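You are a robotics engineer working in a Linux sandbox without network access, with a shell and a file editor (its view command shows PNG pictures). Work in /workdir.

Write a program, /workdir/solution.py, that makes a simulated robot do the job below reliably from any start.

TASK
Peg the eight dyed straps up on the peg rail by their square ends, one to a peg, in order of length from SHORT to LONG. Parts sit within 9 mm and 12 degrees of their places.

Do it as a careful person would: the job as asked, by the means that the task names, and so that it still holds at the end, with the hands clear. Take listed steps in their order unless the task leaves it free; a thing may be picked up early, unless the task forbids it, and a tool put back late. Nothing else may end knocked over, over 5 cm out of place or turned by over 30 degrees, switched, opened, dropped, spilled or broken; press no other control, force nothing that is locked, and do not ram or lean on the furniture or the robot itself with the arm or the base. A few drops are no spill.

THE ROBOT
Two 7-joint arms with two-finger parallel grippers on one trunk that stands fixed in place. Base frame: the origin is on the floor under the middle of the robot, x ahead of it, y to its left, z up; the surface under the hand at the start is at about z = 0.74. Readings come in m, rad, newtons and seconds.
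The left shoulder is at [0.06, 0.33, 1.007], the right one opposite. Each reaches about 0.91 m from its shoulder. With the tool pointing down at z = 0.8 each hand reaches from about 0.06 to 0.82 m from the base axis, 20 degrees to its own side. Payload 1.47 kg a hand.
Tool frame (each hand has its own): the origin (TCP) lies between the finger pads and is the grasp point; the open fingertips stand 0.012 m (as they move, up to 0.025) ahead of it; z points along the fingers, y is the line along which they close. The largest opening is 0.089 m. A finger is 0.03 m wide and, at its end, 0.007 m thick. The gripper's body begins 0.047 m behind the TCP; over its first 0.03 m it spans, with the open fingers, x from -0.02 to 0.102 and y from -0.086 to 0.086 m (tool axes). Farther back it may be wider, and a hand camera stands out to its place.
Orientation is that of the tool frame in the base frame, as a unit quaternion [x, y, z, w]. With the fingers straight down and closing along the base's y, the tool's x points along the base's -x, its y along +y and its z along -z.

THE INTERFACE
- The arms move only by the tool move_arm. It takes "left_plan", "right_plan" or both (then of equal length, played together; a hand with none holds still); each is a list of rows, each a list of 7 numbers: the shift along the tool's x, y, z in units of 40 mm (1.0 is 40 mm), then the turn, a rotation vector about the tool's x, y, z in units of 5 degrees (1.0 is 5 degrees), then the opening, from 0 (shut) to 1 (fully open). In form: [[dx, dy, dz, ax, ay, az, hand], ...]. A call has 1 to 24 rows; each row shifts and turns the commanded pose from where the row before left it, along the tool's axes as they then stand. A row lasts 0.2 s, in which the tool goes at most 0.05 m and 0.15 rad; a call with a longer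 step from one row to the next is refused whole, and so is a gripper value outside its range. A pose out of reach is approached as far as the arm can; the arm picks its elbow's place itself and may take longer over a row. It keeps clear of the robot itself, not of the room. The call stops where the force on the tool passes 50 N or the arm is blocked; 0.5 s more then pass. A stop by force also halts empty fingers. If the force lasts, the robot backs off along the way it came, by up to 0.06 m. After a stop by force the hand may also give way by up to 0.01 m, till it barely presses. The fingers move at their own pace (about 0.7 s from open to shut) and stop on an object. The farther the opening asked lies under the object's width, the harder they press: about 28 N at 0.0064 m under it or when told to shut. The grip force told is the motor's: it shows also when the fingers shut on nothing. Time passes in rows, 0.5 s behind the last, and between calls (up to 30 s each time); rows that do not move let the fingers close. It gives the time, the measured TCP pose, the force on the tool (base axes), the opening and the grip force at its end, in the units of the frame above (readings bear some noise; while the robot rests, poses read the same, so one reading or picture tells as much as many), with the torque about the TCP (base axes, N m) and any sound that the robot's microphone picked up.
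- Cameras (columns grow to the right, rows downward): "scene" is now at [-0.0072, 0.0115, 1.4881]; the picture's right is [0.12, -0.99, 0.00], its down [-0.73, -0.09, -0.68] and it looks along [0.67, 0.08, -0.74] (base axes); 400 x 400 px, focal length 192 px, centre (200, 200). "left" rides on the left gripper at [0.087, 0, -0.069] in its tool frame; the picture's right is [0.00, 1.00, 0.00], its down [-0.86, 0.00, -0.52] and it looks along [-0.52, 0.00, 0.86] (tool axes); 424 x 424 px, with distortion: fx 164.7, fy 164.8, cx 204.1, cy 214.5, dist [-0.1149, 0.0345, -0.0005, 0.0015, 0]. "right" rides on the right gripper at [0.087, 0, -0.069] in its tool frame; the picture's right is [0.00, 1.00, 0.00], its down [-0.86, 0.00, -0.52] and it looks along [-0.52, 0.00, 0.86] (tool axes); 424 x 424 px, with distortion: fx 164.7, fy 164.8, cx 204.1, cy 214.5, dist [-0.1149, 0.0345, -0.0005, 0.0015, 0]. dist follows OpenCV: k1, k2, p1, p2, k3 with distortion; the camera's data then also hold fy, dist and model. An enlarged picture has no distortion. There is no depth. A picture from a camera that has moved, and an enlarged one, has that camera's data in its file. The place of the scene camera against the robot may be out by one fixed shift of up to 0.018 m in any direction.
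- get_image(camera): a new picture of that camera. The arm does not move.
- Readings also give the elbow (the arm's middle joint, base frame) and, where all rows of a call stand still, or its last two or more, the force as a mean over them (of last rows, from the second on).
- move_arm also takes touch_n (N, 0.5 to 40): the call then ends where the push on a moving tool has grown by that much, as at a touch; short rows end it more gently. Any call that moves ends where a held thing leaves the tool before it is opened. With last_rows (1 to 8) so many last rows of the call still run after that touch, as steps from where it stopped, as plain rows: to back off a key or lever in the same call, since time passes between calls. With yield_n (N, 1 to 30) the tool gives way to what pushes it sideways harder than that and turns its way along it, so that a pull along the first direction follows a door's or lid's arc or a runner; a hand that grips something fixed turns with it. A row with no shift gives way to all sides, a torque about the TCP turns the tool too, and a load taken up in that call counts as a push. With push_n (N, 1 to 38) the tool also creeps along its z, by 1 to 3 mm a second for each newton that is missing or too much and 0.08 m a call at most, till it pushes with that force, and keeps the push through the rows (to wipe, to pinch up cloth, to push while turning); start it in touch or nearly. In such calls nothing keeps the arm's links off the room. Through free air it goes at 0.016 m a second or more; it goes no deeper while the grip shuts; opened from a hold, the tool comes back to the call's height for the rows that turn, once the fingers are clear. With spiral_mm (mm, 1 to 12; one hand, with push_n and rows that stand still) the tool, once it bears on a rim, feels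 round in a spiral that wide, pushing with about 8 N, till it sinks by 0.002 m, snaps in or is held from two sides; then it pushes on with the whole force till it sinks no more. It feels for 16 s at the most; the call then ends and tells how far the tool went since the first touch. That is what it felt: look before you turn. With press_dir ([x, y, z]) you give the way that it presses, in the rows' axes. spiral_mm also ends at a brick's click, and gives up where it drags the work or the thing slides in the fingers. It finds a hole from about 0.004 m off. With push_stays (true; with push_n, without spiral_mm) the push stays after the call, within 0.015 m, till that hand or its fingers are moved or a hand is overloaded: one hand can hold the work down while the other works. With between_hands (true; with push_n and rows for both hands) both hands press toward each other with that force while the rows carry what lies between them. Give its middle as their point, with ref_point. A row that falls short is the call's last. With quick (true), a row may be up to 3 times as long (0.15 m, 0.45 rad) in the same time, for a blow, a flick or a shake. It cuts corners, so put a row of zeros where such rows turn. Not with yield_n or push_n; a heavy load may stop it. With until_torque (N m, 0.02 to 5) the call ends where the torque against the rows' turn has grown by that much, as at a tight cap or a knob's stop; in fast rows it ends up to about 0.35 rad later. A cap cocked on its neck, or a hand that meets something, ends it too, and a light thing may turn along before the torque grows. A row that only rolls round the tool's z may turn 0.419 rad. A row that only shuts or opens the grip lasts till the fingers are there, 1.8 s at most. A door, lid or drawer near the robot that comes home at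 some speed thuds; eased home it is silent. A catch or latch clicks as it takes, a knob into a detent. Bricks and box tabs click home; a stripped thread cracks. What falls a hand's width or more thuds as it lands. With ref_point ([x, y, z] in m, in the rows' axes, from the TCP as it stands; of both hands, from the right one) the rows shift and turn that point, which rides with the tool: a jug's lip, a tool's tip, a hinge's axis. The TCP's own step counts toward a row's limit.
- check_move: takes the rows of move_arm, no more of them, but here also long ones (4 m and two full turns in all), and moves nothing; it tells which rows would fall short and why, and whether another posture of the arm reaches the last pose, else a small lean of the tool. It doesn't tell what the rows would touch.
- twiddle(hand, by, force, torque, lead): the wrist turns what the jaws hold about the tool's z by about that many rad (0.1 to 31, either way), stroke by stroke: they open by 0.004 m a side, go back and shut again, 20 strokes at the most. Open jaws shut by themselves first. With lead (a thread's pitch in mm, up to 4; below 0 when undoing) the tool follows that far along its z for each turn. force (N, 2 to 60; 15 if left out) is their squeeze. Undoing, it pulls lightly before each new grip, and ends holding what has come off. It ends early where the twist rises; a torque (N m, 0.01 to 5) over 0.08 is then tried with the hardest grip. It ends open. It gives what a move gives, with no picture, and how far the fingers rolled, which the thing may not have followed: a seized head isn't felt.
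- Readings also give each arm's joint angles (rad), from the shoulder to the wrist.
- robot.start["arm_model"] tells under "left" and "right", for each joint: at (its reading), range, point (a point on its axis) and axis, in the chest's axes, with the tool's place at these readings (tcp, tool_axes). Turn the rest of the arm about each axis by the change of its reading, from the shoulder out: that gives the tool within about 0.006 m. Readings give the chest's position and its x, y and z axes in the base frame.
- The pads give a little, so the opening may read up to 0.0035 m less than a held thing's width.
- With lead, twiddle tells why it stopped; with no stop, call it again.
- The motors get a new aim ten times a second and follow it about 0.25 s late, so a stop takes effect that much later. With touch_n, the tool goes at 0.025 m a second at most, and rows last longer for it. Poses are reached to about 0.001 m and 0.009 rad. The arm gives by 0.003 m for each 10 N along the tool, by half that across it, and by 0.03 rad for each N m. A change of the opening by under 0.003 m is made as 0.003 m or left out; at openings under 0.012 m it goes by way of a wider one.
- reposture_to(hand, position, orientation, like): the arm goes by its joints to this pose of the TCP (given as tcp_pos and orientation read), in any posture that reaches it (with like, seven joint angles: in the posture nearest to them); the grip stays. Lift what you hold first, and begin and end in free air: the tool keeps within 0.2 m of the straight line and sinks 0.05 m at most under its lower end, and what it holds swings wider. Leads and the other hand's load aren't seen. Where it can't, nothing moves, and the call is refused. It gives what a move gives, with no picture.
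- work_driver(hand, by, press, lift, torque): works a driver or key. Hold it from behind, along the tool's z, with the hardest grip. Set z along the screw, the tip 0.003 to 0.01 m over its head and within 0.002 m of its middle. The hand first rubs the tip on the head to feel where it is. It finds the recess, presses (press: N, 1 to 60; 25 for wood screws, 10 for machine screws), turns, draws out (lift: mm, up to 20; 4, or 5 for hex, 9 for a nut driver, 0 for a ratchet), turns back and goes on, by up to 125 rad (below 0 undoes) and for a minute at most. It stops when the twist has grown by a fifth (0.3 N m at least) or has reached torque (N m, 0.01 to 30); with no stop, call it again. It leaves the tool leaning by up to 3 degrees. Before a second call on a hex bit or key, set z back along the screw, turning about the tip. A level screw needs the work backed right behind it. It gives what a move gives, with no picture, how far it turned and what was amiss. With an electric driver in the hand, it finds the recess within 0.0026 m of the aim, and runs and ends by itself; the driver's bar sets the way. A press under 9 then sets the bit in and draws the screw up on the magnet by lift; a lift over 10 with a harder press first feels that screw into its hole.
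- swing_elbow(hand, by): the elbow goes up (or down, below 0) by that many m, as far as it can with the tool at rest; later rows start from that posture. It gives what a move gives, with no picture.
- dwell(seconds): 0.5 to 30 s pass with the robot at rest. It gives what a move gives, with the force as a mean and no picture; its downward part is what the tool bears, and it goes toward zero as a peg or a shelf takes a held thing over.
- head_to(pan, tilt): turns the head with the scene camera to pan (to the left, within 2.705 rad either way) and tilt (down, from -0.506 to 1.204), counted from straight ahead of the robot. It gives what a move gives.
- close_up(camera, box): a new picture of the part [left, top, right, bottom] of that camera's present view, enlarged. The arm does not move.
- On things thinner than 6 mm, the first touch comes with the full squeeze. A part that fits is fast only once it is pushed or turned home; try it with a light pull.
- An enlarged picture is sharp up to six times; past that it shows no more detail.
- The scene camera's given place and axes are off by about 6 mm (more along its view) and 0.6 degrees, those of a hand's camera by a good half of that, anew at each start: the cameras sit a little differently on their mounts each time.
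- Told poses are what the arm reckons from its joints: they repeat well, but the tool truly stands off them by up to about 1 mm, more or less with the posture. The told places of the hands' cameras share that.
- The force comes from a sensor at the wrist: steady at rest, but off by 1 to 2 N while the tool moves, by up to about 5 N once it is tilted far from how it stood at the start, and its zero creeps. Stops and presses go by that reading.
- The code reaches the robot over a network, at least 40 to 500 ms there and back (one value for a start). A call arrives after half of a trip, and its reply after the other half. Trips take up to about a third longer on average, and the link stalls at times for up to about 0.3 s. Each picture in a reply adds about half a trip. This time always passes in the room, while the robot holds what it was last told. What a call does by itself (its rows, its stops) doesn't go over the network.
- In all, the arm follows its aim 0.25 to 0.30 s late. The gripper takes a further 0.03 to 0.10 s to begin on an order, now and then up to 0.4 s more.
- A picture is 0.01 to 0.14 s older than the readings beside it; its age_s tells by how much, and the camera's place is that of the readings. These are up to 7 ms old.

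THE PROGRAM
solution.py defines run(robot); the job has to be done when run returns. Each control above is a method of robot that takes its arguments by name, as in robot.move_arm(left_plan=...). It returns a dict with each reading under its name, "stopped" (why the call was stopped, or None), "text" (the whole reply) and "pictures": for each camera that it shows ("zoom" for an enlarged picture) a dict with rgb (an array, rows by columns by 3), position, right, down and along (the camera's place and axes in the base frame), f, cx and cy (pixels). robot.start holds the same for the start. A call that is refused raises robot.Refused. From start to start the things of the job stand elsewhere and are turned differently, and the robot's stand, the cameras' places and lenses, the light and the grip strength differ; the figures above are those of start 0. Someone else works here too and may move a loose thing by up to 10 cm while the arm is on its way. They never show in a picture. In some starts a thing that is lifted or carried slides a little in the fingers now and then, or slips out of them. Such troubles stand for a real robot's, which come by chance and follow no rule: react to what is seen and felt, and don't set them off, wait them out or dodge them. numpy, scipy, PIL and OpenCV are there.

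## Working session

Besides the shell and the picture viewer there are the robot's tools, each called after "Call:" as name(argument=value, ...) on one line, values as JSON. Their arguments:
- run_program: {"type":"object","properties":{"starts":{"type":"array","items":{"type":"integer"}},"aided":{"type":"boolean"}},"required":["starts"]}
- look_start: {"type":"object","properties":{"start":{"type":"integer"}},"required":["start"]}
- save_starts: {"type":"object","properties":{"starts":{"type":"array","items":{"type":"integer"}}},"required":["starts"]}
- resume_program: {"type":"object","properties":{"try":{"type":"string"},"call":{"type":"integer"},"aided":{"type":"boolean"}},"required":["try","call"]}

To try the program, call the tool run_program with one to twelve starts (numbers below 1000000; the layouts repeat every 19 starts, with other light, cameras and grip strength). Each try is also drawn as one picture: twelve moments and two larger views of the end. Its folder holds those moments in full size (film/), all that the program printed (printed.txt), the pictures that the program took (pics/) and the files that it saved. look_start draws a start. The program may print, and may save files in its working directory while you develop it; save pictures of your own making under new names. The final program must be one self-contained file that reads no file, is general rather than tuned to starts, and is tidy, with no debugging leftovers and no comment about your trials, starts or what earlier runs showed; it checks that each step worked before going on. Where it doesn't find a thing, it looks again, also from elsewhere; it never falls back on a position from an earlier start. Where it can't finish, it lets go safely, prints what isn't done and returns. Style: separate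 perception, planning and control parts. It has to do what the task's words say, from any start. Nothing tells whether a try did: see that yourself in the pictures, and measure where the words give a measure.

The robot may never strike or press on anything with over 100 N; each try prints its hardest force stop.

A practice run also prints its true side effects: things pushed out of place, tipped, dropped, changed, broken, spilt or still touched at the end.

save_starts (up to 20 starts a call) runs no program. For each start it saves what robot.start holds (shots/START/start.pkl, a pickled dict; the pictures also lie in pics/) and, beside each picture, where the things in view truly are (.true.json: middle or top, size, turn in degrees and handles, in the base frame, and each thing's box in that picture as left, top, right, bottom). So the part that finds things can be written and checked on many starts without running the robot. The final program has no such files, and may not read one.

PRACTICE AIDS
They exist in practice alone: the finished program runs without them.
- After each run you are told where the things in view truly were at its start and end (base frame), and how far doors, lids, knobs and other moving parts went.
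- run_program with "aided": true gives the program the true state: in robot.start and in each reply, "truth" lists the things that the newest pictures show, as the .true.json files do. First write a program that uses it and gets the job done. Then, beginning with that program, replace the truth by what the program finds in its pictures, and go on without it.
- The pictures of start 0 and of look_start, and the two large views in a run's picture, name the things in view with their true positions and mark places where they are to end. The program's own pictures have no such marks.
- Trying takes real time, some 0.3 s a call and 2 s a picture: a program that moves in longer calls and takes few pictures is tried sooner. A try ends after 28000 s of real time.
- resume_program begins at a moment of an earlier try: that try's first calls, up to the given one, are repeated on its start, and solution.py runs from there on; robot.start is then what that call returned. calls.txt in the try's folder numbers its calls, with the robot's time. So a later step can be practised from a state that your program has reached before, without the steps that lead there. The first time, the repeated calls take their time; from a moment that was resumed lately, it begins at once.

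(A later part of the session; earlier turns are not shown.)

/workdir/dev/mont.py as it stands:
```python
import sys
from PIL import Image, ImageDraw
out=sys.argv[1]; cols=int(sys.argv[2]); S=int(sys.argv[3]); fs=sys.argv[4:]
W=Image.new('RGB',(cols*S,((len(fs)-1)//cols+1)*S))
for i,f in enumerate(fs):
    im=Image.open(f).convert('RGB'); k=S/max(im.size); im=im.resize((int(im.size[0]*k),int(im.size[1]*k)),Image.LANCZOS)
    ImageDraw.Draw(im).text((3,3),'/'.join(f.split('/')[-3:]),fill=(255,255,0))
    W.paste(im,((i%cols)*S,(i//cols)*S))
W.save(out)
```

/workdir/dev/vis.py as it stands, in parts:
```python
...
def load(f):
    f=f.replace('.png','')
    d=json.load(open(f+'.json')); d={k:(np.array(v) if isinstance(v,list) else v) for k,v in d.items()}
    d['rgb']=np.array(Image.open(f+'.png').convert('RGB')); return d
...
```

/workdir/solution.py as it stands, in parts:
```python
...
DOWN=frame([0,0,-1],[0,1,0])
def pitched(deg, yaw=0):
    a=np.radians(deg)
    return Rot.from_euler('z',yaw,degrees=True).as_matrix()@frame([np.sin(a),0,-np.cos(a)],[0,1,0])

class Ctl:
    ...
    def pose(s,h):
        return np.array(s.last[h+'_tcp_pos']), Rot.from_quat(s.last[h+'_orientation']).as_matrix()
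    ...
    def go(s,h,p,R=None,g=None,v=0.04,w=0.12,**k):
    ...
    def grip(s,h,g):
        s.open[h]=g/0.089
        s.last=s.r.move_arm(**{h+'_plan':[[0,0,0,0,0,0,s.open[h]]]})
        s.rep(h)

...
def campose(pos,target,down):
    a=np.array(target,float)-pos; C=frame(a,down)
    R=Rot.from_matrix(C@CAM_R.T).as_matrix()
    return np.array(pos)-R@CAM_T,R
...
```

View /workdir/pics/m.png

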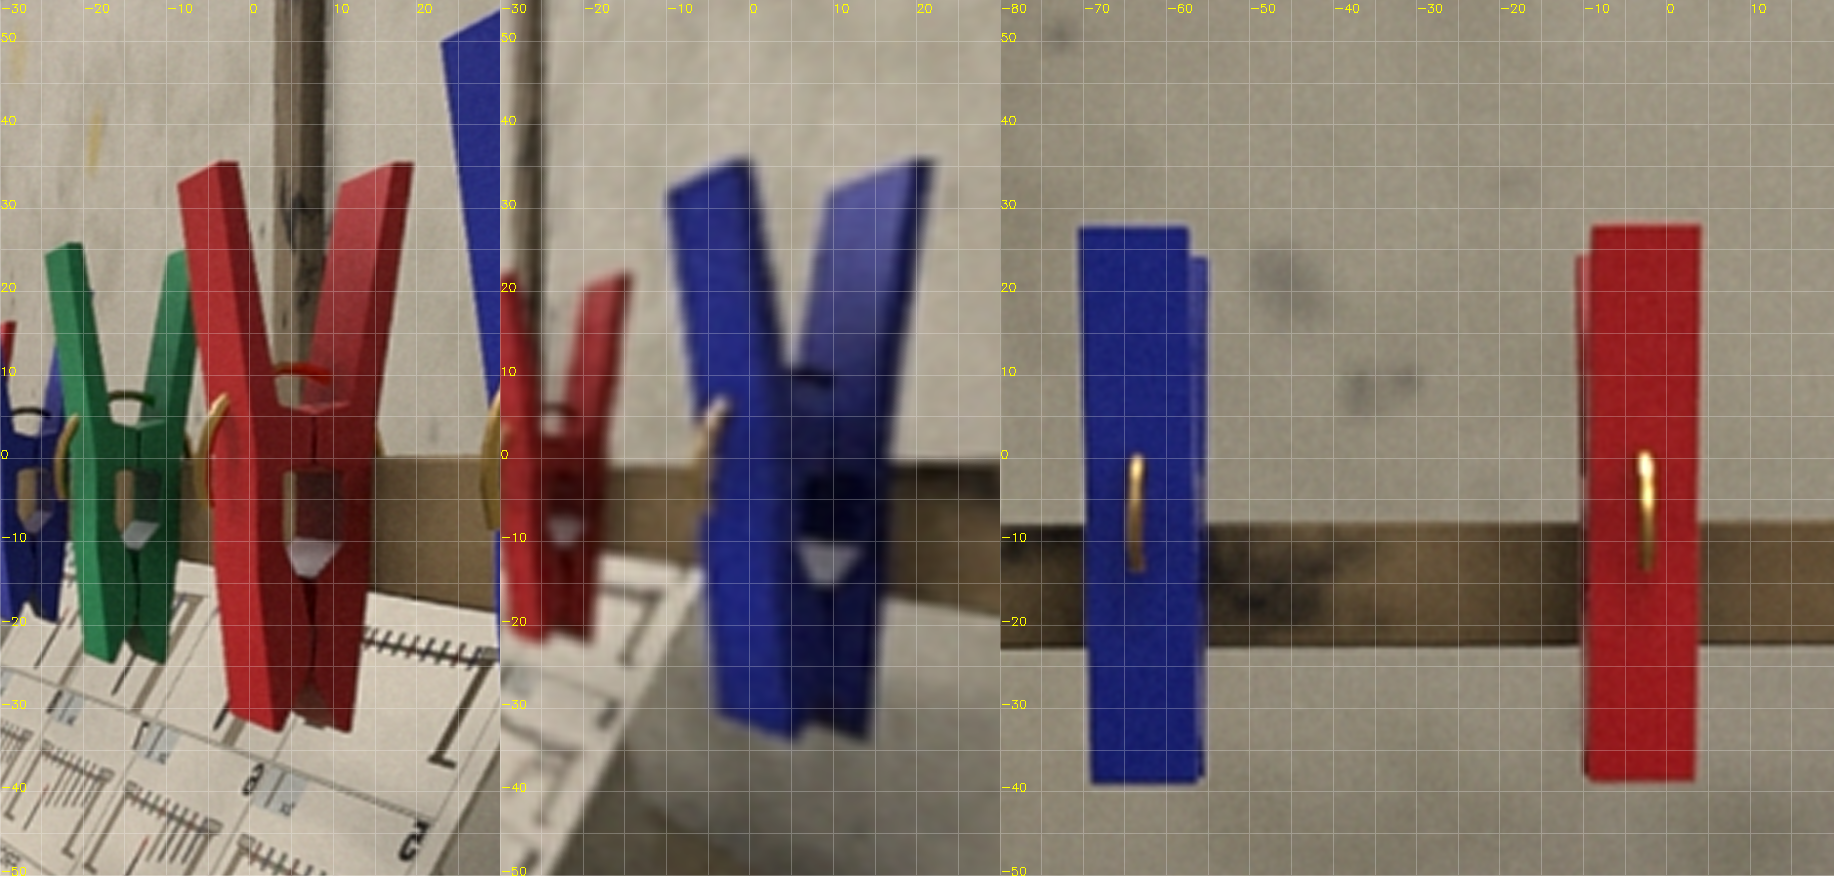

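View /workdir/pics/m2.png

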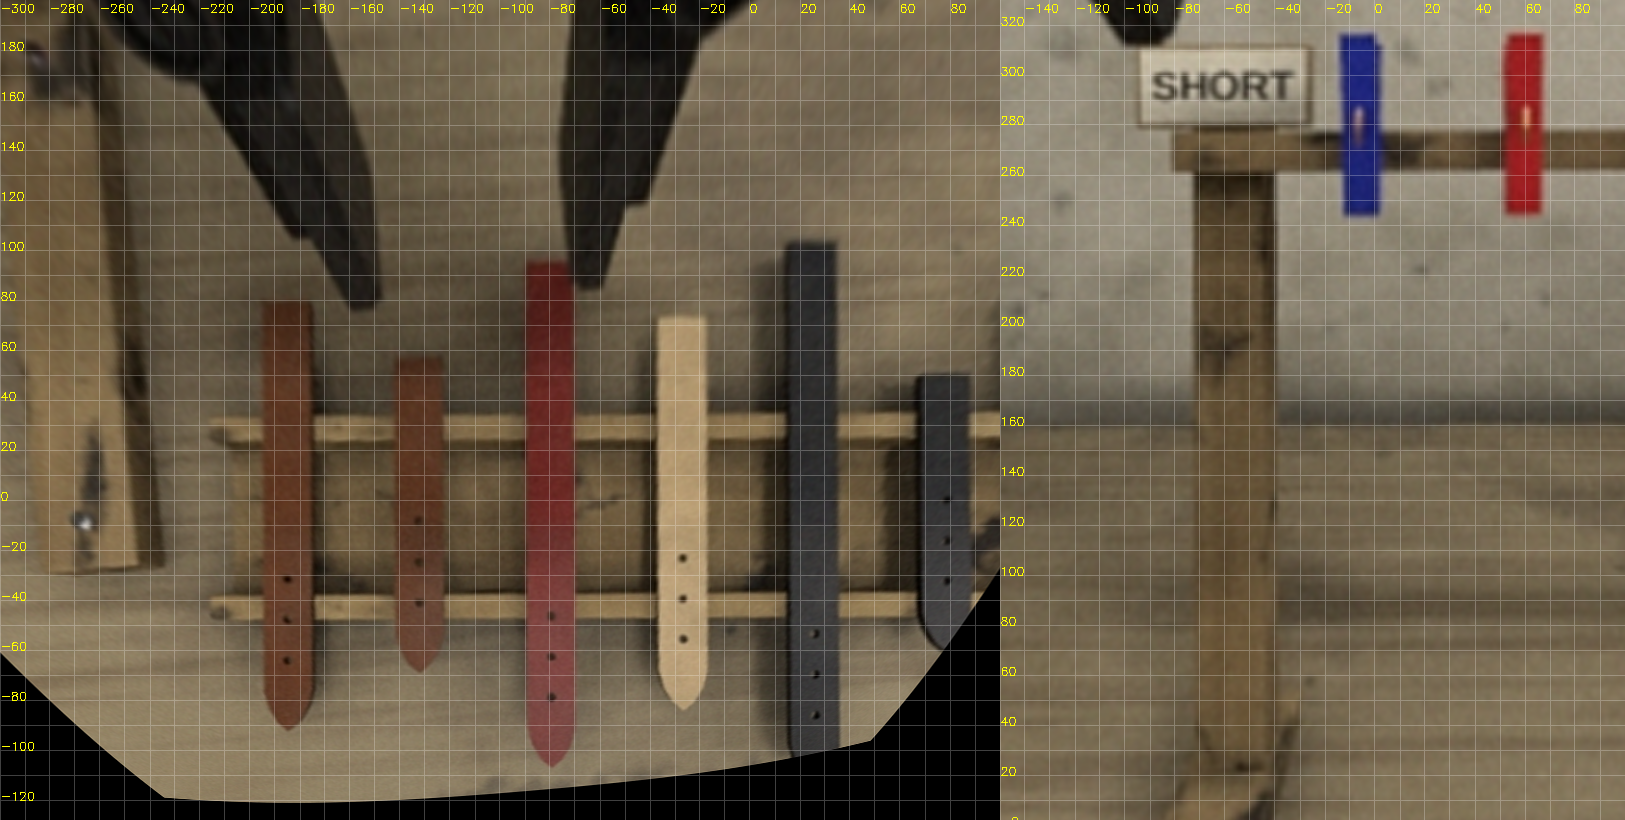

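```bash
cd /workdir && cat > dev/kin.py <<'E'

def skew(a):
    return np.array([[0,-a[2],a[1]],[a[2],0,-a[0]],[-a[1],a[0],0]])
class Kin:
    def __init__(s,start,h):
        m=start['arm_model'][h]; o=np.array(start['chest position'])
        s.at=np.array(m['at']); s.lo,s.hi=np.array(m['range']).T
        s.pt=np.array(m['point'])+o; s.ax=np.array(m['axis']); s.ax/=np.linalg.norm(s.ax,axis=1)[:,None]
        s.tcp=np.array(m['tcp'])+o; s.R0=Rot.from_matrix(np.array(m['tool_axes']).T).as_matrix()
        s.K=[skew(a) for a in s.ax]; s.K2=[k@k for k in s.K]
    def fk(s,q):
        R=np.eye(3); t=np.zeros(3); P=np.zeros((7,3)); A=np.zeros((7,3))
        for i in range(7):
            P[i]=R@s.pt[i]+t; A[i]=R@s.ax[i]; d=q[i]-s.at[i]
            R=R@(np.eye(3)+np.sin(d)*s.K[i]+(1-np.cos(d))*s.K2[i]); t=P[i]-R@s.pt[i]
        return R@s.tcp+t,R@s.R0,P,A
    def ik(s,p,R,q,it=60,m=0.05):
        q=np.array(q,float)
        for _ in range(it):
            x,X,P,A=s.fk(q)
            e=np.r_[p-x,0.3*Rot.from_matrix(R@X.T).as_rotvec()]
            if np.linalg.norm(e)<2e-4: return q,True
            J=np.vstack([np.cross(A,x-P).T,0.3*A.T])
            d=J.T@np.linalg.solve(J@J.T+(1e-5+0.02*e@e)*np.eye(6),e)
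            q=np.clip(q+d*min(1,0.4/abs(d).max()),s.lo+m,s.hi-m)
        return q,False
E
cat dev/base.py dev/kin.py > dev/lib0.py; cd dev; cat > t1.py <<'E'
from lib0 import *
np.set_printoptions(precision=3,suppress=True,linewidth=200)
d=pickle.load(open('../shots/18/start.pkl','rb'))
K={h:Kin(d,h) for h in ('left','right')}
print(K['left'].fk([2.468, -1.227, -1.456, 2.145, -1.223, 1.48, -1.672])[:2])
for h in K:
    x,X,P,A=K[h].fk(np.zeros(7)); print(h,x,X,P,A,sep='\n')
for s in range(19):
    d=pickle.load(open(f'../shots/{s}/start.pkl','rb')); print(d['left_joint angles'],d['right_joint angles'],[ (d['pictures'][c]['f'],d['pictures'][c]['cx'],d['pictures'][c]['cy']) for c in ('left','right','scene')])
E
python3 t1.py
```

```text
(array([0.42 , 0.05 , 0.859]), array([[-1.   ,  0.006,  0.002],
       [ 0.006,  1.   ,  0.002],
       [-0.002,  0.002, -1.   ]]))
left
[-0.041  0.33   1.889]
[[-1. -0.  0.]
 [ 0. -1.  0.]
 [ 0.  0.  1.]]
[[ 0.06   0.33   1.007]
 [ 0.06   0.33   1.007]
 [ 0.06   0.33   1.3  ]
 [ 0.113  0.33   1.3  ]
 [ 0.035  0.33   1.642]
 [ 0.035  0.33   1.642]
 [-0.041  0.33   1.74 ]]
[[ 0.  0. -1.]
 [ 0.  1.  0.]
 [ 0.  0. -1.]
 [ 0.  1.  0.]
 [ 0.  0. -1.]
 [ 0.  1. -0.]
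 [-0. -0. -1.]]
right
[-0.041 -0.33   1.889]
[[-1. -0.  0.]
 [ 0. -1. -0.]
 [ 0. -0.  1.]]
[[ 0.06  -0.33   1.007]
 [ 0.06  -0.33   1.007]
 [ 0.06  -0.33   1.3  ]
 [ 0.112 -0.33   1.3  ]
 [ 0.035 -0.33   1.642]
 [ 0.035 -0.33   1.642]
 [-0.041 -0.33   1.739]]
[[ 0.  0.  1.]
 [ 0.  1.  0.]
 [ 0.  0.  1.]
 [-0.  1.  0.]
 [-0.  0.  1.]
 [ 0.  1.  0.]
 [ 0. -0.  1.]]
[1.07, -0.471, -0.386, 1.815, -0.175, 1.765, -2.454] [0.819, -0.237, -0.155, 1.749, -0.035, 1.628, -2.475] [(164.7, 204.1, 214.5), (164.7, 204.1, 214.5), (191.9, 200.0, 200.0)]
[0.349, 0.197, 0.312, 1.042, -0.063, 1.911, -2.51] [1.218, -0.55, -0.461, 1.752, -0.246, 1.881, -2.4] [(164.7, 204.1, 214.5), (164.7, 204.1, 214.5), (168.2, 200.0, 200.0)]
[1.033, -0.606, -0.372, 1.97, -0.211, 1.74, -2.457] [0.642, -0.15, -0.005, 1.47, -0.002, 1.82, -2.508] [(164.7, 204.1, 214.5), (164.7, 204.1, 214.5), (196.5, 200.0, 200.0)]
[0.988, -0.372, -0.321, 1.798, -0.115, 1.698, -2.471] [1.096, -0.398, -0.401, 1.826, -0.152, 1.686, -2.433] [(164.7, 204.1, 214.5), (164.7, 204.1, 214.5), (200.2, 200.0, 200.0)]
[1.035, -0.281, -0.351, 1.604, -0.098, 1.803, -2.468] [1.152, -0.442, -0.433, 1.709, -0.187, 1.833, -2.436] [(164.7, 204.1, 214.5), (164.7, 204.1, 214.5), (153.9, 200.0, 200.0)]
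[1.262, -0.564, -0.476, 1.707, -0.264, 1.936, -2.388] [1.143, -0.398, -0.431, 1.703, -0.168, 1.801, -2.438] [(164.7, 204.1, 214.5), (164.7, 204.1, 214.5), (183.1, 200.0, 200.0)]
[1.026, -0.634, -0.372, 2.009, -0.22, 1.728, -2.456] [0.843, -0.246, -0.169, 1.782, -0.045, 1.597, -2.468] [(164.7, 204.1, 214.5), (164.7, 204.1, 214.5), (181.9, 200.0, 200.0)]
[0.918, -0.374, -0.271, 1.869, -0.098, 1.634, -2.484] [1.164, -0.478, -0.447, 1.883, -0.202, 1.693, -2.405] [(164.7, 204.1, 214.5), (164.7, 204.1, 214.5), (202.6, 200.0, 200.0)]
[1.211, -0.67, -0.478, 2.044, -0.293, 1.705, -2.358] [0.977, -0.326, -0.302, 1.866, -0.094, 1.587, -2.452] [(164.7, 204.1, 214.5), (164.7, 204.1, 214.5), (167.8, 200.0, 200.0)]
[1.154, -0.546, -0.422, 1.724, -0.229, 1.916, -2.435] [0.845, -0.251, -0.18, 1.751, -0.045, 1.639, -2.475] [(164.7, 204.1, 214.5), (164.7, 204.1, 214.5), (190.9, 200.0, 200.0)]
[0.986, -0.597, -0.344, 1.941, -0.194, 1.768, -2.482] [0.585, -0.131, 0.059, 1.466, 0.007, 1.806, -2.498] [(164.7, 204.1, 214.5), (164.7, 204.1, 214.5), (184.6, 200.0, 200.0)]
[1.173, -0.585, -0.456, 1.977, -0.248, 1.696, -2.389] [0.888, -0.253, -0.23, 1.642, -0.058, 1.745, -2.485] [(164.7, 204.1, 214.5), (164.7, 204.1, 214.5), (168.1, 200.0, 200.0)]
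[1.131, -0.368, -0.424, 1.639, -0.154, 1.84, -2.45] [1.026, -0.363, -0.346, 1.833, -0.122, 1.651, -2.45] [(164.7, 204.1, 214.5), (164.7, 204.1, 214.5), (185.8, 200.0, 200.0)]
[1.136, -0.33, -0.433, 1.532, -0.145, 1.909, -2.466] [1.072, -0.346, -0.379, 1.719, -0.131, 1.744, -2.45] [(164.7, 204.1, 214.5), (164.7, 204.1, 214.5), (178.4, 200.0, 200.0)]
[1.283, -0.515, -0.52, 1.887, -0.25, 1.707, -2.356] [1.229, -0.332, -0.49, 1.532, -0.166, 1.901, -2.433] [(164.7, 204.1, 214.5), (164.7, 204.1, 214.5), (159.9, 200.0, 200.0)]
[0.939, -0.435, -0.3, 1.796, -0.127, 1.761, -2.503] [1.07, -0.438, -0.386, 1.873, -0.161, 1.674, -2.442] [(164.7, 204.1, 214.5), (164.7, 204.1, 214.5), (182.7, 200.0, 200.0)]
[1.169, -0.543, -0.447, 1.88, -0.23, 1.758, -2.405] [1.059, -0.3, -0.367, 1.691, -0.106, 1.73, -2.445] [(164.7, 204.1, 214.5), (164.7, 204.1, 214.5), (176.6, 200.0, 200.0)]
[0.939, -0.496, -0.312, 2.012, -0.145, 1.604, -2.484] [1.077, -0.454, -0.393, 1.951, -0.169, 1.614, -2.429] [(164.7, 204.1, 214.5), (164.7, 204.1, 214.5), (167.6, 200.0, 200.0)]
[0.981, -0.337, -0.305, 1.887, -0.101, 1.576, -2.45] [1.176, -0.646, -0.452, 1.983, -0.271, 1.749, -2.384] [(164.7, 204.1, 214.5), (164.7, 204.1, 214.5), (189.3, 200.0, 200.0)]
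```

```bash
cd /workdir && cat > dev/e1.py <<'E'
def run(robot):
    c=Ctl(robot)
    c.go('right',[0.4,-0.5,1.1],DOWN)
    p,R=campose([0.62,-0.5,1.0],[0.95,-0.45,0.92],[0,0,1])
    c.go('right',p,R,g=0.088)
    robot.get_image(camera='right')
    robot.close_up(camera='right',box=[100,80,310,290])
    for x in (125,175,225):
      for y in (130,185):
        robot.close_up(camera='right',box=[x,y,x+70,y+70])
    c.go('right',[0.3,-0.5,1.1],DOWN)
    # press the tail of peg 2
    R=pitched(70)
    tip=np.array([0.555,0.10,1.05])
    c.go('left',tip-R[:,2]*0.06,R,g=0.0)
    c.go('left',tip-R[:,2]*0.03,R,v=0.01)
    for i in range(14):
        c.go('left',tip-R[:,2]*0.03+[0.005+0.002*i,0,0],R,v=0.005)
        if i%4==1: robot.close_up(camera='left',box=[144,154,264,274])
        if np.linalg.norm(c.last['left_contact_force'])>25: break
    robot.close_up(camera='scene',box=[130,100,200,170])
    c.go('left',tip-R[:,2]*0.06,R,v=0.01)
E
cat dev/lib0.py dev/e1.py > solution.py
```

```text
(no output)
```

Call:
run_program(starts=[18])

```text
start 18: the program ran to its end; ended at 38 s after 33 calls; force stops 0; side effects: none; picture: runs/005_start18/film.png
truly, at the start (base frame, m): black dyed short strap middle [0.358, -0.125, 0.759], turned -95.0 degrees; brown dyed short strap middle [0.378, 0.083, 0.759], turned -95.0 degrees; black dyed short strap middle [0.348, -0.228, 0.759], turned -95.0 degrees; beige dyed short strap middle [0.368, -0.021, 0.759], turned -95.0 degrees; brown dyed short strap middle [0.382, 0.134, 0.759], turned -95.0 degrees; black dyed short strap middle [0.353, -0.176, 0.759], turned -95.0 degrees; red dyed short strap middle [0.373, 0.031, 0.759], turned -95.0 degrees; black dyed short strap middle [0.363, -0.073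, 0.759], turned -95.0 degrees; second rail peg jaw middle [0.575, 0.1, 1.022], turned to -0.0 degrees (shut 0.0, open 27.0); first rail peg jaw middle [0.575, 0.16, 1.022], turned to -0.0 degrees (shut 0.0, open 27.0); third rail peg jaw middle [0.575, 0.04, 1.022], turned to -0.0 degrees (shut 0.0, open 27.0); fourth rail peg jaw middle [0.575, -0.02, 1.022], turned to -0.0 degrees (shut 0.0, open 27.0); seventh rail peg jaw middle [0.575, -0.2, 1.022], turned to -0.0 degrees (shut 0.0, open 27.0); eighth rail peg jaw middle [0.575, -0.26, 1.022], turned to -0.0 degrees (shut 0.0, open 27.0); sixth rail peg jaw middle [0.575, -0.14, 1.022], turned to -0.0 degrees (shut 0.0, open 27.0); fifth rail peg jaw middle [0.575, -0.08, 1.022], turned to -0.0 degrees (shut 0.0, open 27.0)
truly, at the end (base frame, m): black dyed short strap middle [0.358, -0.125, 0.759], turned -95.0 degrees; brown dyed short strap middle [0.378, 0.083, 0.759], turned -95.0 degrees; black dyed short strap middle [0.348, -0.228, 0.759], turned -95.0 degrees; beige dyed short strap middle [0.368, -0.021, 0.759], turned -95.0 degrees; brown dyed short strap middle [0.382, 0.134, 0.759], turned -95.0 degrees; black dyed short strap middle [0.353, -0.176, 0.759], turned -95.0 degrees; red dyed short strap middle [0.373, 0.031, 0.759], turned -95.0 degrees; black dyed short strap middle [0.363, -0.073, 0.759], turned -95.0 degrees; second rail peg jaw middle [0.575, 0.1, 1.022], turned to -0.0 degrees (shut 0.0, open 27.0); first rail peg jaw middle [0.575, 0.16, 1.022], turned to -0.0 degrees (shut 0.0, open 27.0); third rail peg jaw middle [0.575, 0.04, 1.022], turned to -0.0 degrees (shut 0.0, open 27.0); fourth rail peg jaw middle [0.575, -0.02, 1.022], turned to -0.0 degrees (shut 0.0, open 27.0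); fifth rail peg jaw middle [0.575, -0.08, 1.022], turned to -0.0 degrees (shut 0.0, open 27.0); sixth rail peg jaw middle [0.575, -0.14, 1.022], turned to -0.0 degrees (shut 0.0, open 27.0); seventh rail peg jaw middle [0.575, -0.2, 1.022], turned to -0.0 degrees (shut 0.0, open 27.0); eighth rail peg jaw middle [0.575, -0.26, 1.022], turned to -0.0 degrees (shut 0.0, open 27.0)
truly, parts that move: second rail peg jaw turns from 0 (shut) to 27 (open) degrees: -0 at the start, -0 to 24.6 on the way, -0 at the end; first rail peg jaw turns from 0 (shut) to 27 (open) degrees: -0 at the start, -0 to -0 on the way, -0 at the end; third rail peg jaw turns from 0 (shut) to 27 (open) degrees: -0 at the start, -0 to -0 on the way, -0 at the end; fourth rail peg jaw turns from 0 (shut) to 27 (open) degrees: -0 at the start, -0 to -0 on the way, -0 at the end; seventh rail peg jaw turns from 0 (shut) to 27 (open) degrees: -0 at the start, -0 to -0 on the way, -0 at the end; eighth rail peg jaw turns from 0 (shut) to 27 (open) degrees: -0 at the start, -0 to -0 on the way, -0 at the end; sixth rail peg jaw turns from 0 (shut) to 27 (open) degrees: -0 at the start, -0 to -0 on the way, -0 at the end; fifth rail peg jaw turns from 0 (shut) to 27 (open) degrees: -0 at the start, -0 to -0 on the way, -0 at the end
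[0.468, -0.272, 0.101, 2.416, -1.82, 0.538, -1.033] None []
t20.8 left [0.5344 0.1004 1.0606] err [0.6 0.4 0.3] 0.60 F [0.6, 0.0, -0.1] T [0.02, 0.05, 0.12] w 0.0 21.4 q [0.464, -0.264, 0.098, 2.409, -1.854, 0.534, -1.019] None []
t22.3 left [0.5352 0.1003 1.0605] err [-0.6  0.3  0.2] 0.42 F [0.8, 0.1, -0.2] T [0.01, 0.05, 0.11] w 0.0 20.7 q [0.464, -0.258, 0.098, 2.405, -1.848, 0.538, -1.009] None []
t23.3 left [0.5385 0.0994 1.06  ] err [ 0.7 -0.6 -0.3] 0.50 F [0.7, 0.0, -0.1] T [0.01, 0.06, 0.12] w 0.0 20.9 q [0.461, -0.248, 0.093, 2.393, -1.847, 0.524, -1.028] None []
t24.4 left [0.5393 0.1001 1.0599] err [-0.5  0.1 -0.4] 0.42 F [0.8, 0.0, -0.1] T [0.01, 0.07, 0.13] w 0.0 20.9 q [0.463, -0.246, 0.094, 2.395, -1.859, 0.534, -1.004] None []
t25.5 left [0.5419 0.0999 1.0599] err [ 0.1 -0.1 -0.4] 0.42 F [0.9, 0.0, -0.1] T [0.02, 0.09, 0.12] w 0.0 20.6 q [0.461, -0.237, 0.094, 2.388, -1.857, 0.538, -1.014] None []
t27.0 left [0.5438 0.1003 1.061 ] err [-0.   0.3  0.7] 0.42 F [0.6, 0.0, -0.2] T [0.02, 0.04, 0.13] w 0.0 21.4 q [0.457, -0.236, 0.087, 2.379, -1.854, 0.517, -1.028] None []
t28.1 left [0.5443 0.0998 1.0608] err [-1.5 -0.2  0.5] 0.40 F [-2.8, 0.7, 1.4] T [0.03, 0.03, 0.13] w 0.0 22.0 q [0.457, -0.234, 0.086, 2.377, -1.862, 0.511, -1.012] None []
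t29.1 left [0.5452 0.0996 1.061 ] err [-2.6 -0.4  0.7] 0.55 F [-10.0, 3.4, 2.9] T [0.05, 0.02, 0.21] w 0.0 21.9 q [0.459, -0.229, 0.093, 2.375, -1.868, 0.532, -0.998] None []
t30.2 left [0.5494 0.0997 1.062 ] err [-0.4 -0.3  1.7] 0.37 F [-11.2, 3.0, 4.3] T [0.03, 0.01, 0.21] w 0.0 21.9 q [0.454, -0.218, 0.084, 2.36, -1.868, 0.515, -1.019] None []
t31.7 left [0.5519 0.0994 1.0624] err [ 0.1 -0.6  2.1] 0.33 F [-12.1, 3.2, 7.6] T [0.06, -0.11, 0.21] w 0.0 22.0 q [0.454, -0.209, 0.086, 2.353, -1.868, 0.52, -1.009] None []
t32.8 left [0.5534 0.0996 1.0623] err [-0.4 -0.4  2. ] 0.63 F [-12.4, 2.5, 10.2] T [0.04, -0.19, 0.17] w 0.0 22.1 q [0.452, -0.204, 0.086, 2.351, -1.883, 0.525, -0.998] None []
t33.8 left [0.556  0.0997 1.0625] err [ 0.2 -0.3  2.2] 0.24 F [-12.6, 2.7, 12.4] T [0.02, -0.2, 0.21] w 0.0 21.8 q [0.45, -0.197, 0.08, 2.34, -1.881, 0.513, -1.004] None []
t34.8 left [0.5574 0.0994 1.061 ] err [-0.4 -0.6  0.7] 0.37 F [-12.5, 1.3, 12.3] T [0.04, -0.22, 0.18] w 0.0 21.7 q [0.449, -0.192, 0.079, 2.337, -1.881, 0.508, -1.011] None []
t37.8 left [0.5041 0.1025 1.0609] err [ 5.5  2.5 -9.6] 1.37 F [0.8, 0.1, -0.3] T [0.02, 0.04, 0.12] w 0.0 20.7 q [0.475, -0.361, 0.124, 2.491, -1.735, 0.538, -1.096] None []
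```

```bash
cd /workdir && python3 dev/mont.py pics/m.png 4 480 $(ls runs/005_start18/pics/*.png | tail -n +5); head -5 runs/005_start18/printed.txt
```

```text
t3.1 right [ 0.3998 -0.4988  1.1   ] err [-0.2  1.2  0. ] 0.00 F [-0.2, -0.1, -0.1] T [0.01, -0.04, 0.0] w 0.0889 0.0 q [1.122, -0.927, -0.929, 1.927, -0.721, 1.813, -2.902] None []
t6.6 right [ 0.7291 -0.4856  1.0139] err [ 0.2 -2.1  0.2] 0.08 F [-0.2, -0.1, -0.3] T [0.01, -0.06, 0.02] w 0.0889 0.1 q [1.749, -1.168, -1.559, 1.737, -1.365, 0.744, -2.868] None []
t14.1 right [ 0.2996 -0.4982  1.0995] err [-0.4  1.8 -0.5] 0.32 F [-0.3, -0.1, 0.0] T [0.0, -0.06, 0.0] w 0.0889 0.1 q [0.913, -1.168, -0.702, 2.129, -0.696, 1.969, -2.868] None []
t17.1 left [0.4992 0.1004 1.0704] err [ 0.6  0.4 -0.1] 0.23 F [0.8, 0.1, -0.2] T [0.02, 0.06, 0.11] w 0.0 20.9 q [0.49, -0.386, 0.126, 2.496, -1.726, 0.555, -1.101] None []
t18.6 left [0.5271 0.1    1.0604] err [0.3 0.  0.1] 0.33 F [0.8, 0.0, -0.3] T [0.04, 0.04, 0.12] w 0.0 21.2 q [0.469, -0.284, 0.101, 2.429, -1.843, 0.538, -1.014] None []
```

View /workdir/pics/m.png

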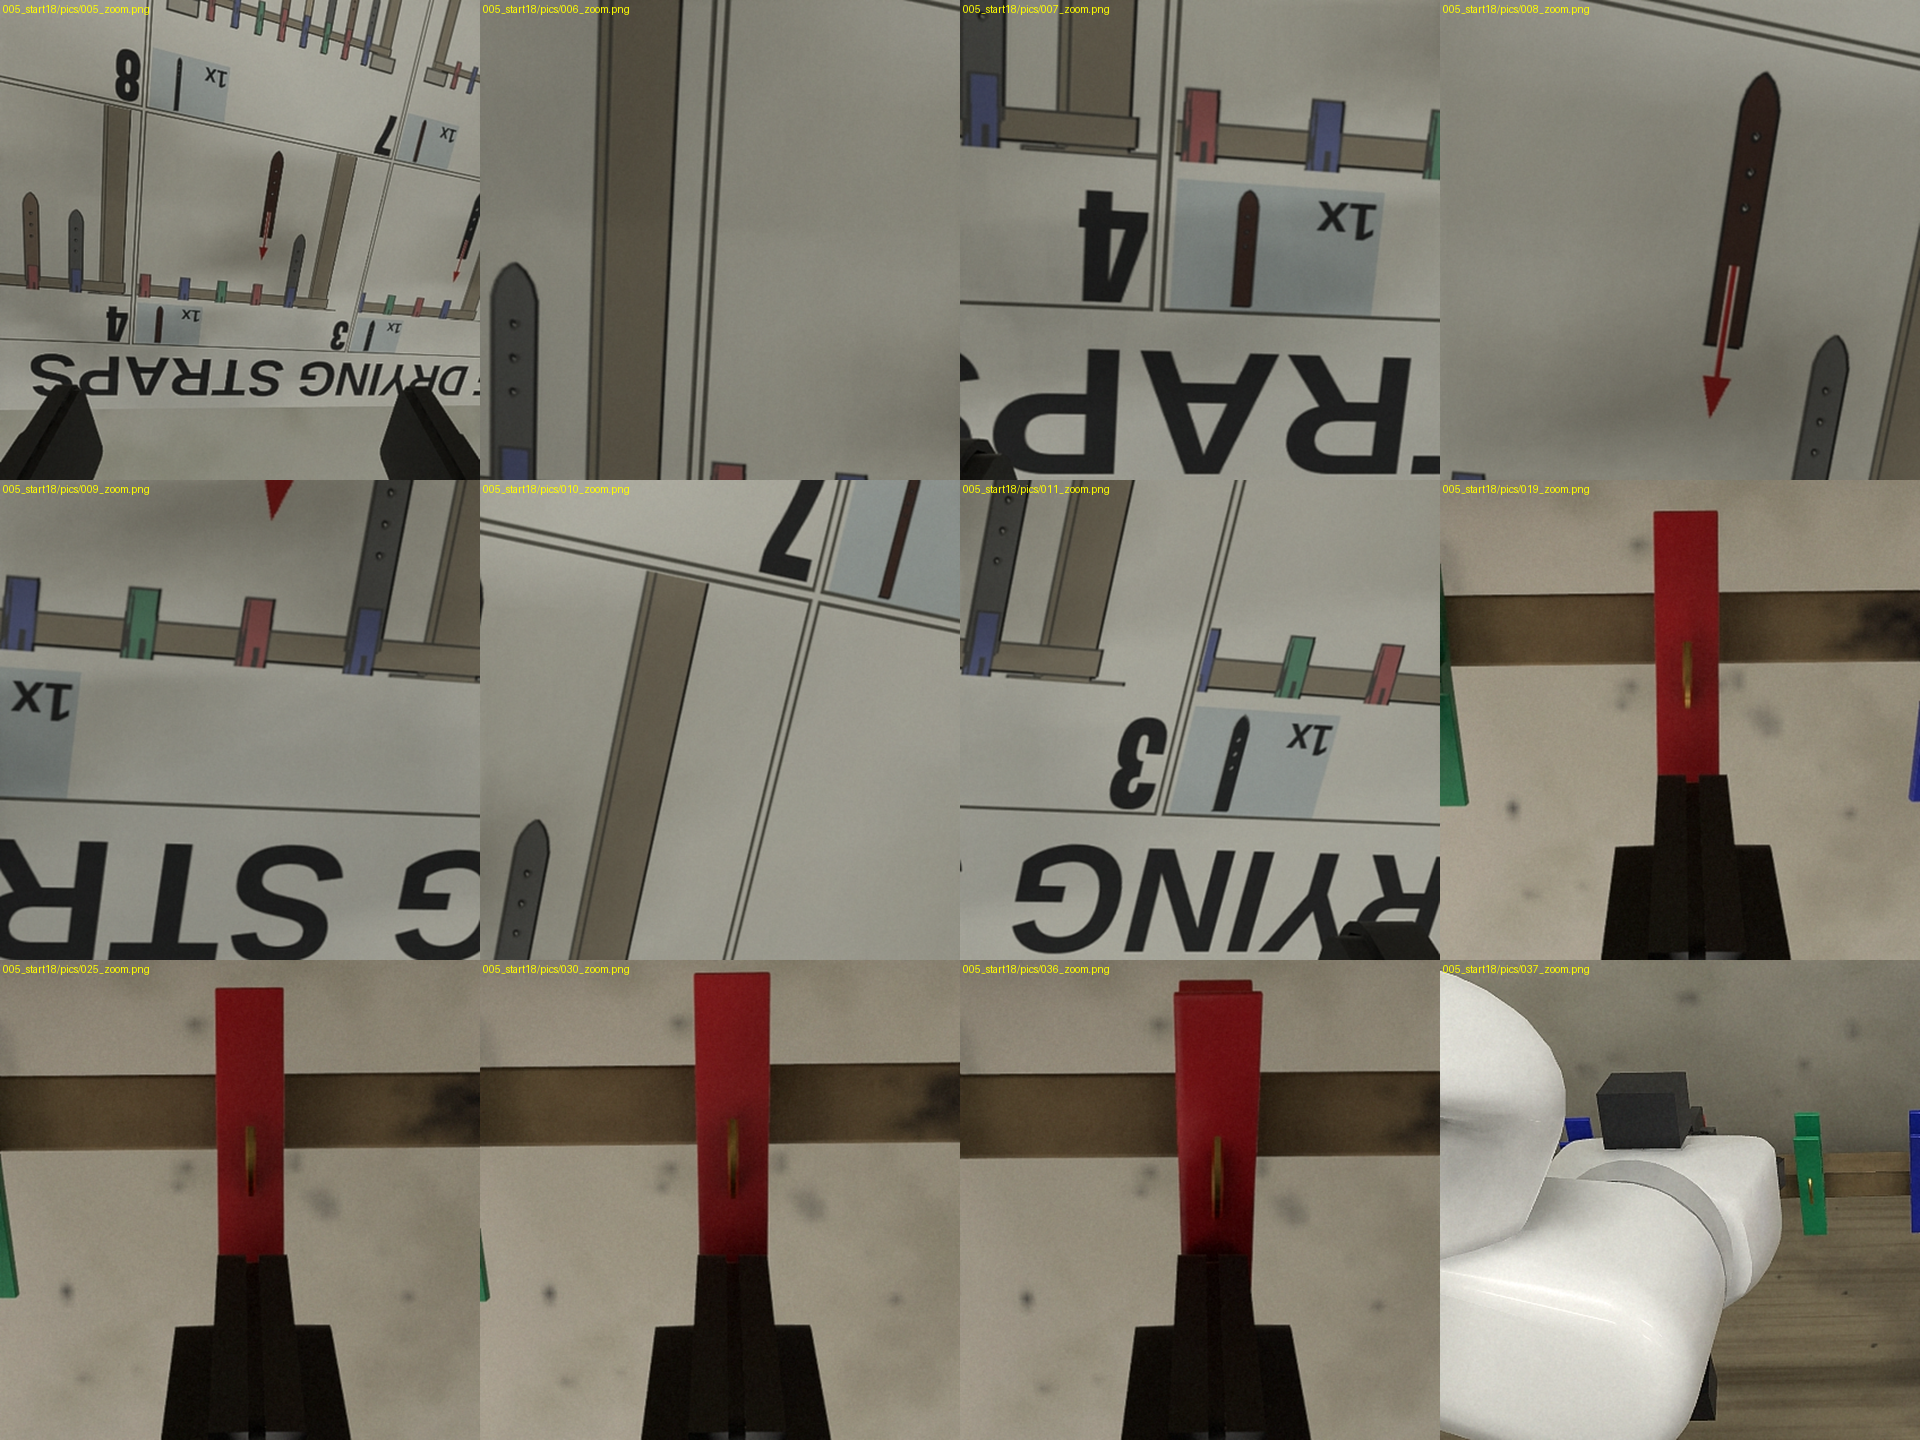

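```bash
cd /workdir && python3 -c "
from PIL import Image
R='runs/005_start18/pics/'
a=Image.open(R+'009_zoom.png').crop((170,70,370,190)).resize((1000,600),Image.BICUBIC).point(lambda v:min(255,v*1.8))
b=Image.open(R+'005_zoom.png').crop((0,140,150,260)).resize((750,600),Image.BICUBIC).point(lambda v:min(255,v*1.8))
W=Image.new('RGB',(1750,600));W.paste(a,(0,0));W.paste(b,(1000,0));W.save('pics/m.png')
"
cat > dev/e1.py <<'E'
def run(robot):
    c=Ctl(robot)
    c.go('right',[0.3,-0.5,1.1],DOWN)
    R=pitched(0,-5.3); u=-R[:,0]
    g=np.array([0.378, 0.083, 0.759])+u*0.005; L=0.125; free=L/2-0.005
    c.go('left',g+[0,0,0.08],R,g=0.036)
    c.go('left',g+[0,0,0.035],R,v=0.02)
    robot.get_image(camera='left')
    c.go('left',g+[0,0,0.014],R,touch_n=6)
    c.grip('left',0)
    ahead=c.pose('left')[0][2]-0.7595
    robot.get_image(camera='left')
    c.go('left',g+[0,0,0.08],R,v=0.02)
    R=pitched(90)
    c.go('left',[0.5,0.1,0.92],R)
    robot.get_image(camera='left')
    z0=0.989-free
    c.go('left',[0.58-ahead,0.1,z0-0.012],R,v=0.02)
    c.go('left',[0.58-ahead,0.1,z0-0.006],R,v=0.02)
    robot.get_image(camera='left')
    robot.close_up(camera='left',box=[144,194,264,314])
    for i in range(20):
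        c.go('left',[0.58-ahead,0.1,z0-0.004+0.002*i],R,v=0.005)
        if np.linalg.norm(c.last['left_contact_force'])>25: break
    robot.close_up(camera='left',box=[144,194,264,314])
    robot.close_up(camera='scene',box=[130,100,200,170])
E
cat dev/lib0.py dev/e1.py > solution.py
```

```text
(no output)
```

View /workdir/pics/m.png

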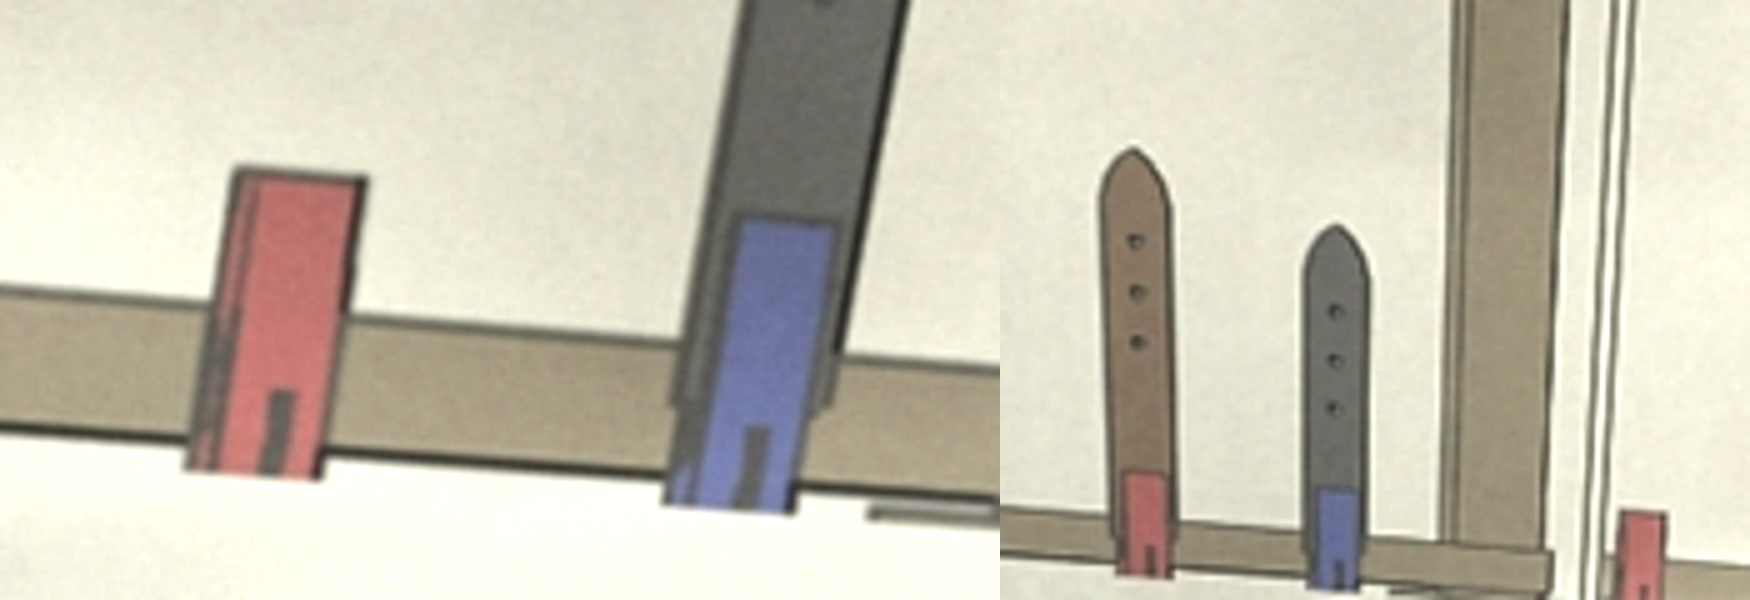

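Call:
run_program(starts=[18])

```text
start 18: the program ran to its end; ended at 43 s after 36 calls; force stops 0; side effects: pr strap2 is still touched; picture: runs/006_start18/film.png
truly, at the start (base frame, m): black dyed short strap middle [0.358, -0.125, 0.759], turned -95.0 degrees; brown dyed short strap middle [0.378, 0.083, 0.759], turned -95.0 degrees; black dyed short strap middle [0.348, -0.228, 0.759], turned -95.0 degrees; beige dyed short strap middle [0.368, -0.021, 0.759], turned -95.0 degrees; brown dyed short strap middle [0.382, 0.134, 0.759], turned -95.0 degrees; black dyed short strap middle [0.353, -0.176, 0.759], turned -95.0 degrees; red dyed short strap middle [0.373, 0.031, 0.759], turned -95.0 degrees; black dyed short strap middle [0.363, -0.073, 0.759], turned -95.0 degrees; second rail peg jaw middle [0.575, 0.1, 1.022], turned to -0.0 degrees (shut 0.0, open 27.0); first rail peg jaw middle [0.575, 0.16, 1.022], turned to -0.0 degrees (shut 0.0, open 27.0); third rail peg jaw middle [0.575, 0.04, 1.022], turned to -0.0 degrees (shut 0.0, open 27.0); fourth rail peg jaw middle [0.575, -0.02, 1.022], turned to -0.0 degrees (shut 0.0, open 27.0); seventh rail peg jaw middle [0.575, -0.2, 1.022], turned to -0.0 degrees (shut 0.0, open 27.0); eighth rail peg jaw middle [0.575, -0.26, 1.022], turned to -0.0 degrees (shut 0.0, open 27.0); sixth rail peg jaw middle [0.575, -0.14, 1.022], turned to -0.0 degrees (shut 0.0, open 27.0); fifth rail peg jaw middle [0.575, -0.08, 1.022], turned to -0.0 degrees (shut 0.0, open 27.0)
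truly, at the end (base frame, m): black dyed short strap middle [0.358, -0.125, 0.759], turned -95.0 degrees; brown dyed short strap middle [0.579, 0.099, 0.959], turned -90.0 degrees; black dyed short strap middle [0.348, -0.228, 0.759], turned -95.0 degrees; beige dyed short strap middle [0.368, -0.021, 0.759], turned -95.0 degrees; brown dyed short strap middle [0.382, 0.134, 0.759], turned -95.0 degrees; black dyed short strap middle [0.353, -0.176, 0.759], turned -95.0 degrees; red dyed short strap middle [0.373, 0.031, 0.759], turned -95.0 degrees; black dyed short strap middle [0.363, -0.073, 0.759], turned -95.0 degrees; second rail peg jaw middle [0.575, 0.1, 1.023], turned to 6.6 degrees (shut 0.0, open 27.0); third rail peg jaw middle [0.575, 0.04, 1.022], turned to -0.0 degrees (shut 0.0, open 27.0); first rail peg jaw middle [0.575, 0.16, 1.022], turned to -0.0 degrees (shut 0.0, open 27.0); fourth rail peg jaw middle [0.575, -0.02, 1.022], turned to -0.0 degrees (shut 0.0, open 27.0); fifth rail peg jaw middle [0.575, -0.08, 1.022], turned to -0.0 degrees (shut 0.0, open 27.0); sixth rail peg jaw middle [0.575, -0.14, 1.022], turned to -0.0 degrees (shut 0.0, open 27.0); seventh rail peg jaw middle [0.575, -0.2, 1.022], turned to -0.0 degrees (shut 0.0, open 27.0); strap rest middle [0.365, -0.047, 0.749], turned -95.0 degrees
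truly, parts that move: second rail peg jaw turns from 0 (shut) to 27 (open) degrees: -0 at the start, -0 to 7 on the way, 6.6 at the end; first rail peg jaw turns from 0 (shut) to 27 (open) degrees: -0 at the start, -0 to -0 on the way, -0 at the end; third rail peg jaw turns from 0 (shut) to 27 (open) degrees: -0 at the start, -0 to -0 on the way, -0 at the end; fourth rail peg jaw turns from 0 (shut) to 27 (open) degrees: -0 at the start, -0 to -0 on the way, -0 at the end; seventh rail peg jaw turns from 0 (shut) to 27 (open) degrees: -0 at the start, -0 to -0 on the way, -0 at the end; eighth rail peg jaw turns from 0 (shut) to 27 (open) degrees: -0 at the start, -0 to -0 on the way, -0 at the end; sixth rail peg jaw turns from 0 (shut) to 27 (open) degrees: -0 at the start, -0 to -0 on the way, -0 at the end; fifth rail peg jaw turns from 0 (shut) to 27 (open) degrees: -0 at the start, -0 to -0 on the way, -0 at the end
473, -2.407, 1.194, -0.279] None []
t27.2 left [0.5662 0.0997 0.9393] err [-0.4 -0.3 -0.2] 0.18 F [0.4, 0.2, -1.5] T [0.01, 0.01, 0.16] w 0.0187 27.9 q [0.82, 0.202, -0.147, 2.473, -2.402, 1.19, -0.286] None []
t28.2 left [0.566  0.0998 0.9393] err [-0.6 -0.2 -2.2] 0.40 F [-0.6, -0.4, -8.2] T [0.03, 0.02, 0.21] w 0.0187 27.8 q [0.82, 0.199, -0.147, 2.475, -2.4, 1.185, -0.293] None []
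t29.3 left [0.5657 0.1    0.9398] err [-0.9  0.  -3.7] 0.55 F [0.5, -2.6, -18.2] T [0.13, 0.25, 0.23] w 0.0187 27.7 q [0.819, 0.195, -0.145, 2.475, -2.395, 1.183, -0.295] None []
t30.5 left [0.5669 0.1006 0.9527] err [0.3 0.6 7.2] 1.23 F [-2.7, -0.5, -8.4] T [0.05, 0.03, 0.15] w 0.0187 27.5 q [0.82, 0.176, -0.147, 2.478, -2.403, 1.201, -0.293] None []
t31.8 left [0.5668 0.1006 0.9529] err [0.2 0.6 5.4] 0.87 F [-7.6, 2.2, 0.3] T [-0.08, -0.28, 0.29] w 0.0187 28.2 q [0.817, 0.171, -0.148, 2.48, -2.409, 1.189, -0.298] None []
t32.9 left [0.5672 0.1003 0.9529] err [0.6 0.3 3.4] 0.71 F [-9.6, 3.3, 5.3] T [-0.14, -0.44, 0.3] w 0.0187 27.8 q [0.815, 0.169, -0.148, 2.477, -2.409, 1.18, -0.297] None []
t34.0 left [0.5677 0.1005 0.9529] err [1.1 0.5 1.4] 0.48 F [-9.0, 4.7, 6.8] T [-0.19, -0.39, 0.17] w 0.0187 28.4 q [0.815, 0.171, -0.147, 2.473, -2.4, 1.18, -0.311] None []
t35.0 left [0.5671 0.1006 0.9528] err [ 0.5  0.6 -0.7] 0.60 F [-7.9, 4.4, 5.9] T [-0.19, -0.33, 0.24] w 0.0187 27.7 q [0.813, 0.161, -0.148, 2.473, -2.395, 1.157, -0.323] None []
t36.1 left [0.5674 0.1003 0.9527] err [ 0.8  0.3 -2.8] 0.20 F [-4.1, 3.2, 2.0] T [-0.14, -0.12, 0.42] w 0.0187 28.1 q [0.813, 0.164, -0.147, 2.473, -2.402, 1.162, -0.312] None []
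t37.2 left [0.5667 0.1005 0.9528] err [ 0.1  0.5 -4.7] 1.16 F [-1.3, 2.5, -3.8] T [-0.09, 0.08, 0.4] w 0.0187 28.2 q [0.81, 0.152, -0.148, 2.475, -2.398, 1.14, -0.328] None []
t38.5 left [0.5665 0.0992 0.9572] err [-0.1 -0.8 -2.3] 0.55 F [3.9, 2.0, -7.8] T [-0.06, 0.35, 0.18] w 0.0187 27.6 q [0.812, 0.145, -0.147, 2.475, -2.398, 1.147, -0.33] None []
t39.5 left [0.5669 0.099  0.9612] err [ 0.3 -1.  -0.3] 0.50 F [4.2, 1.0, -7.4] T [-0.03, 0.34, 0.26] w 0.0187 28.1 q [0.812, 0.14, -0.147, 2.478, -2.403, 1.154, -0.337] None []
t40.6 left [0.5667 0.0988 0.9631] err [ 0.1 -1.2 -0.4] 0.30 F [4.7, -0.9, -7.9] T [0.06, 0.36, 0.13] w 0.0187 27.8 q [0.81, 0.129, -0.145, 2.477, -2.4, 1.141, -0.335] None []
t41.7 left [0.5662 0.0991 0.9662] err [-0.4 -0.9  0.7] 0.30 F [4.7, -1.6, -7.6] T [0.09, 0.33, 0.13] w 0.0187 28.0 q [0.81, 0.119, -0.147, 2.48, -2.4, 1.134, -0.342] None []
```

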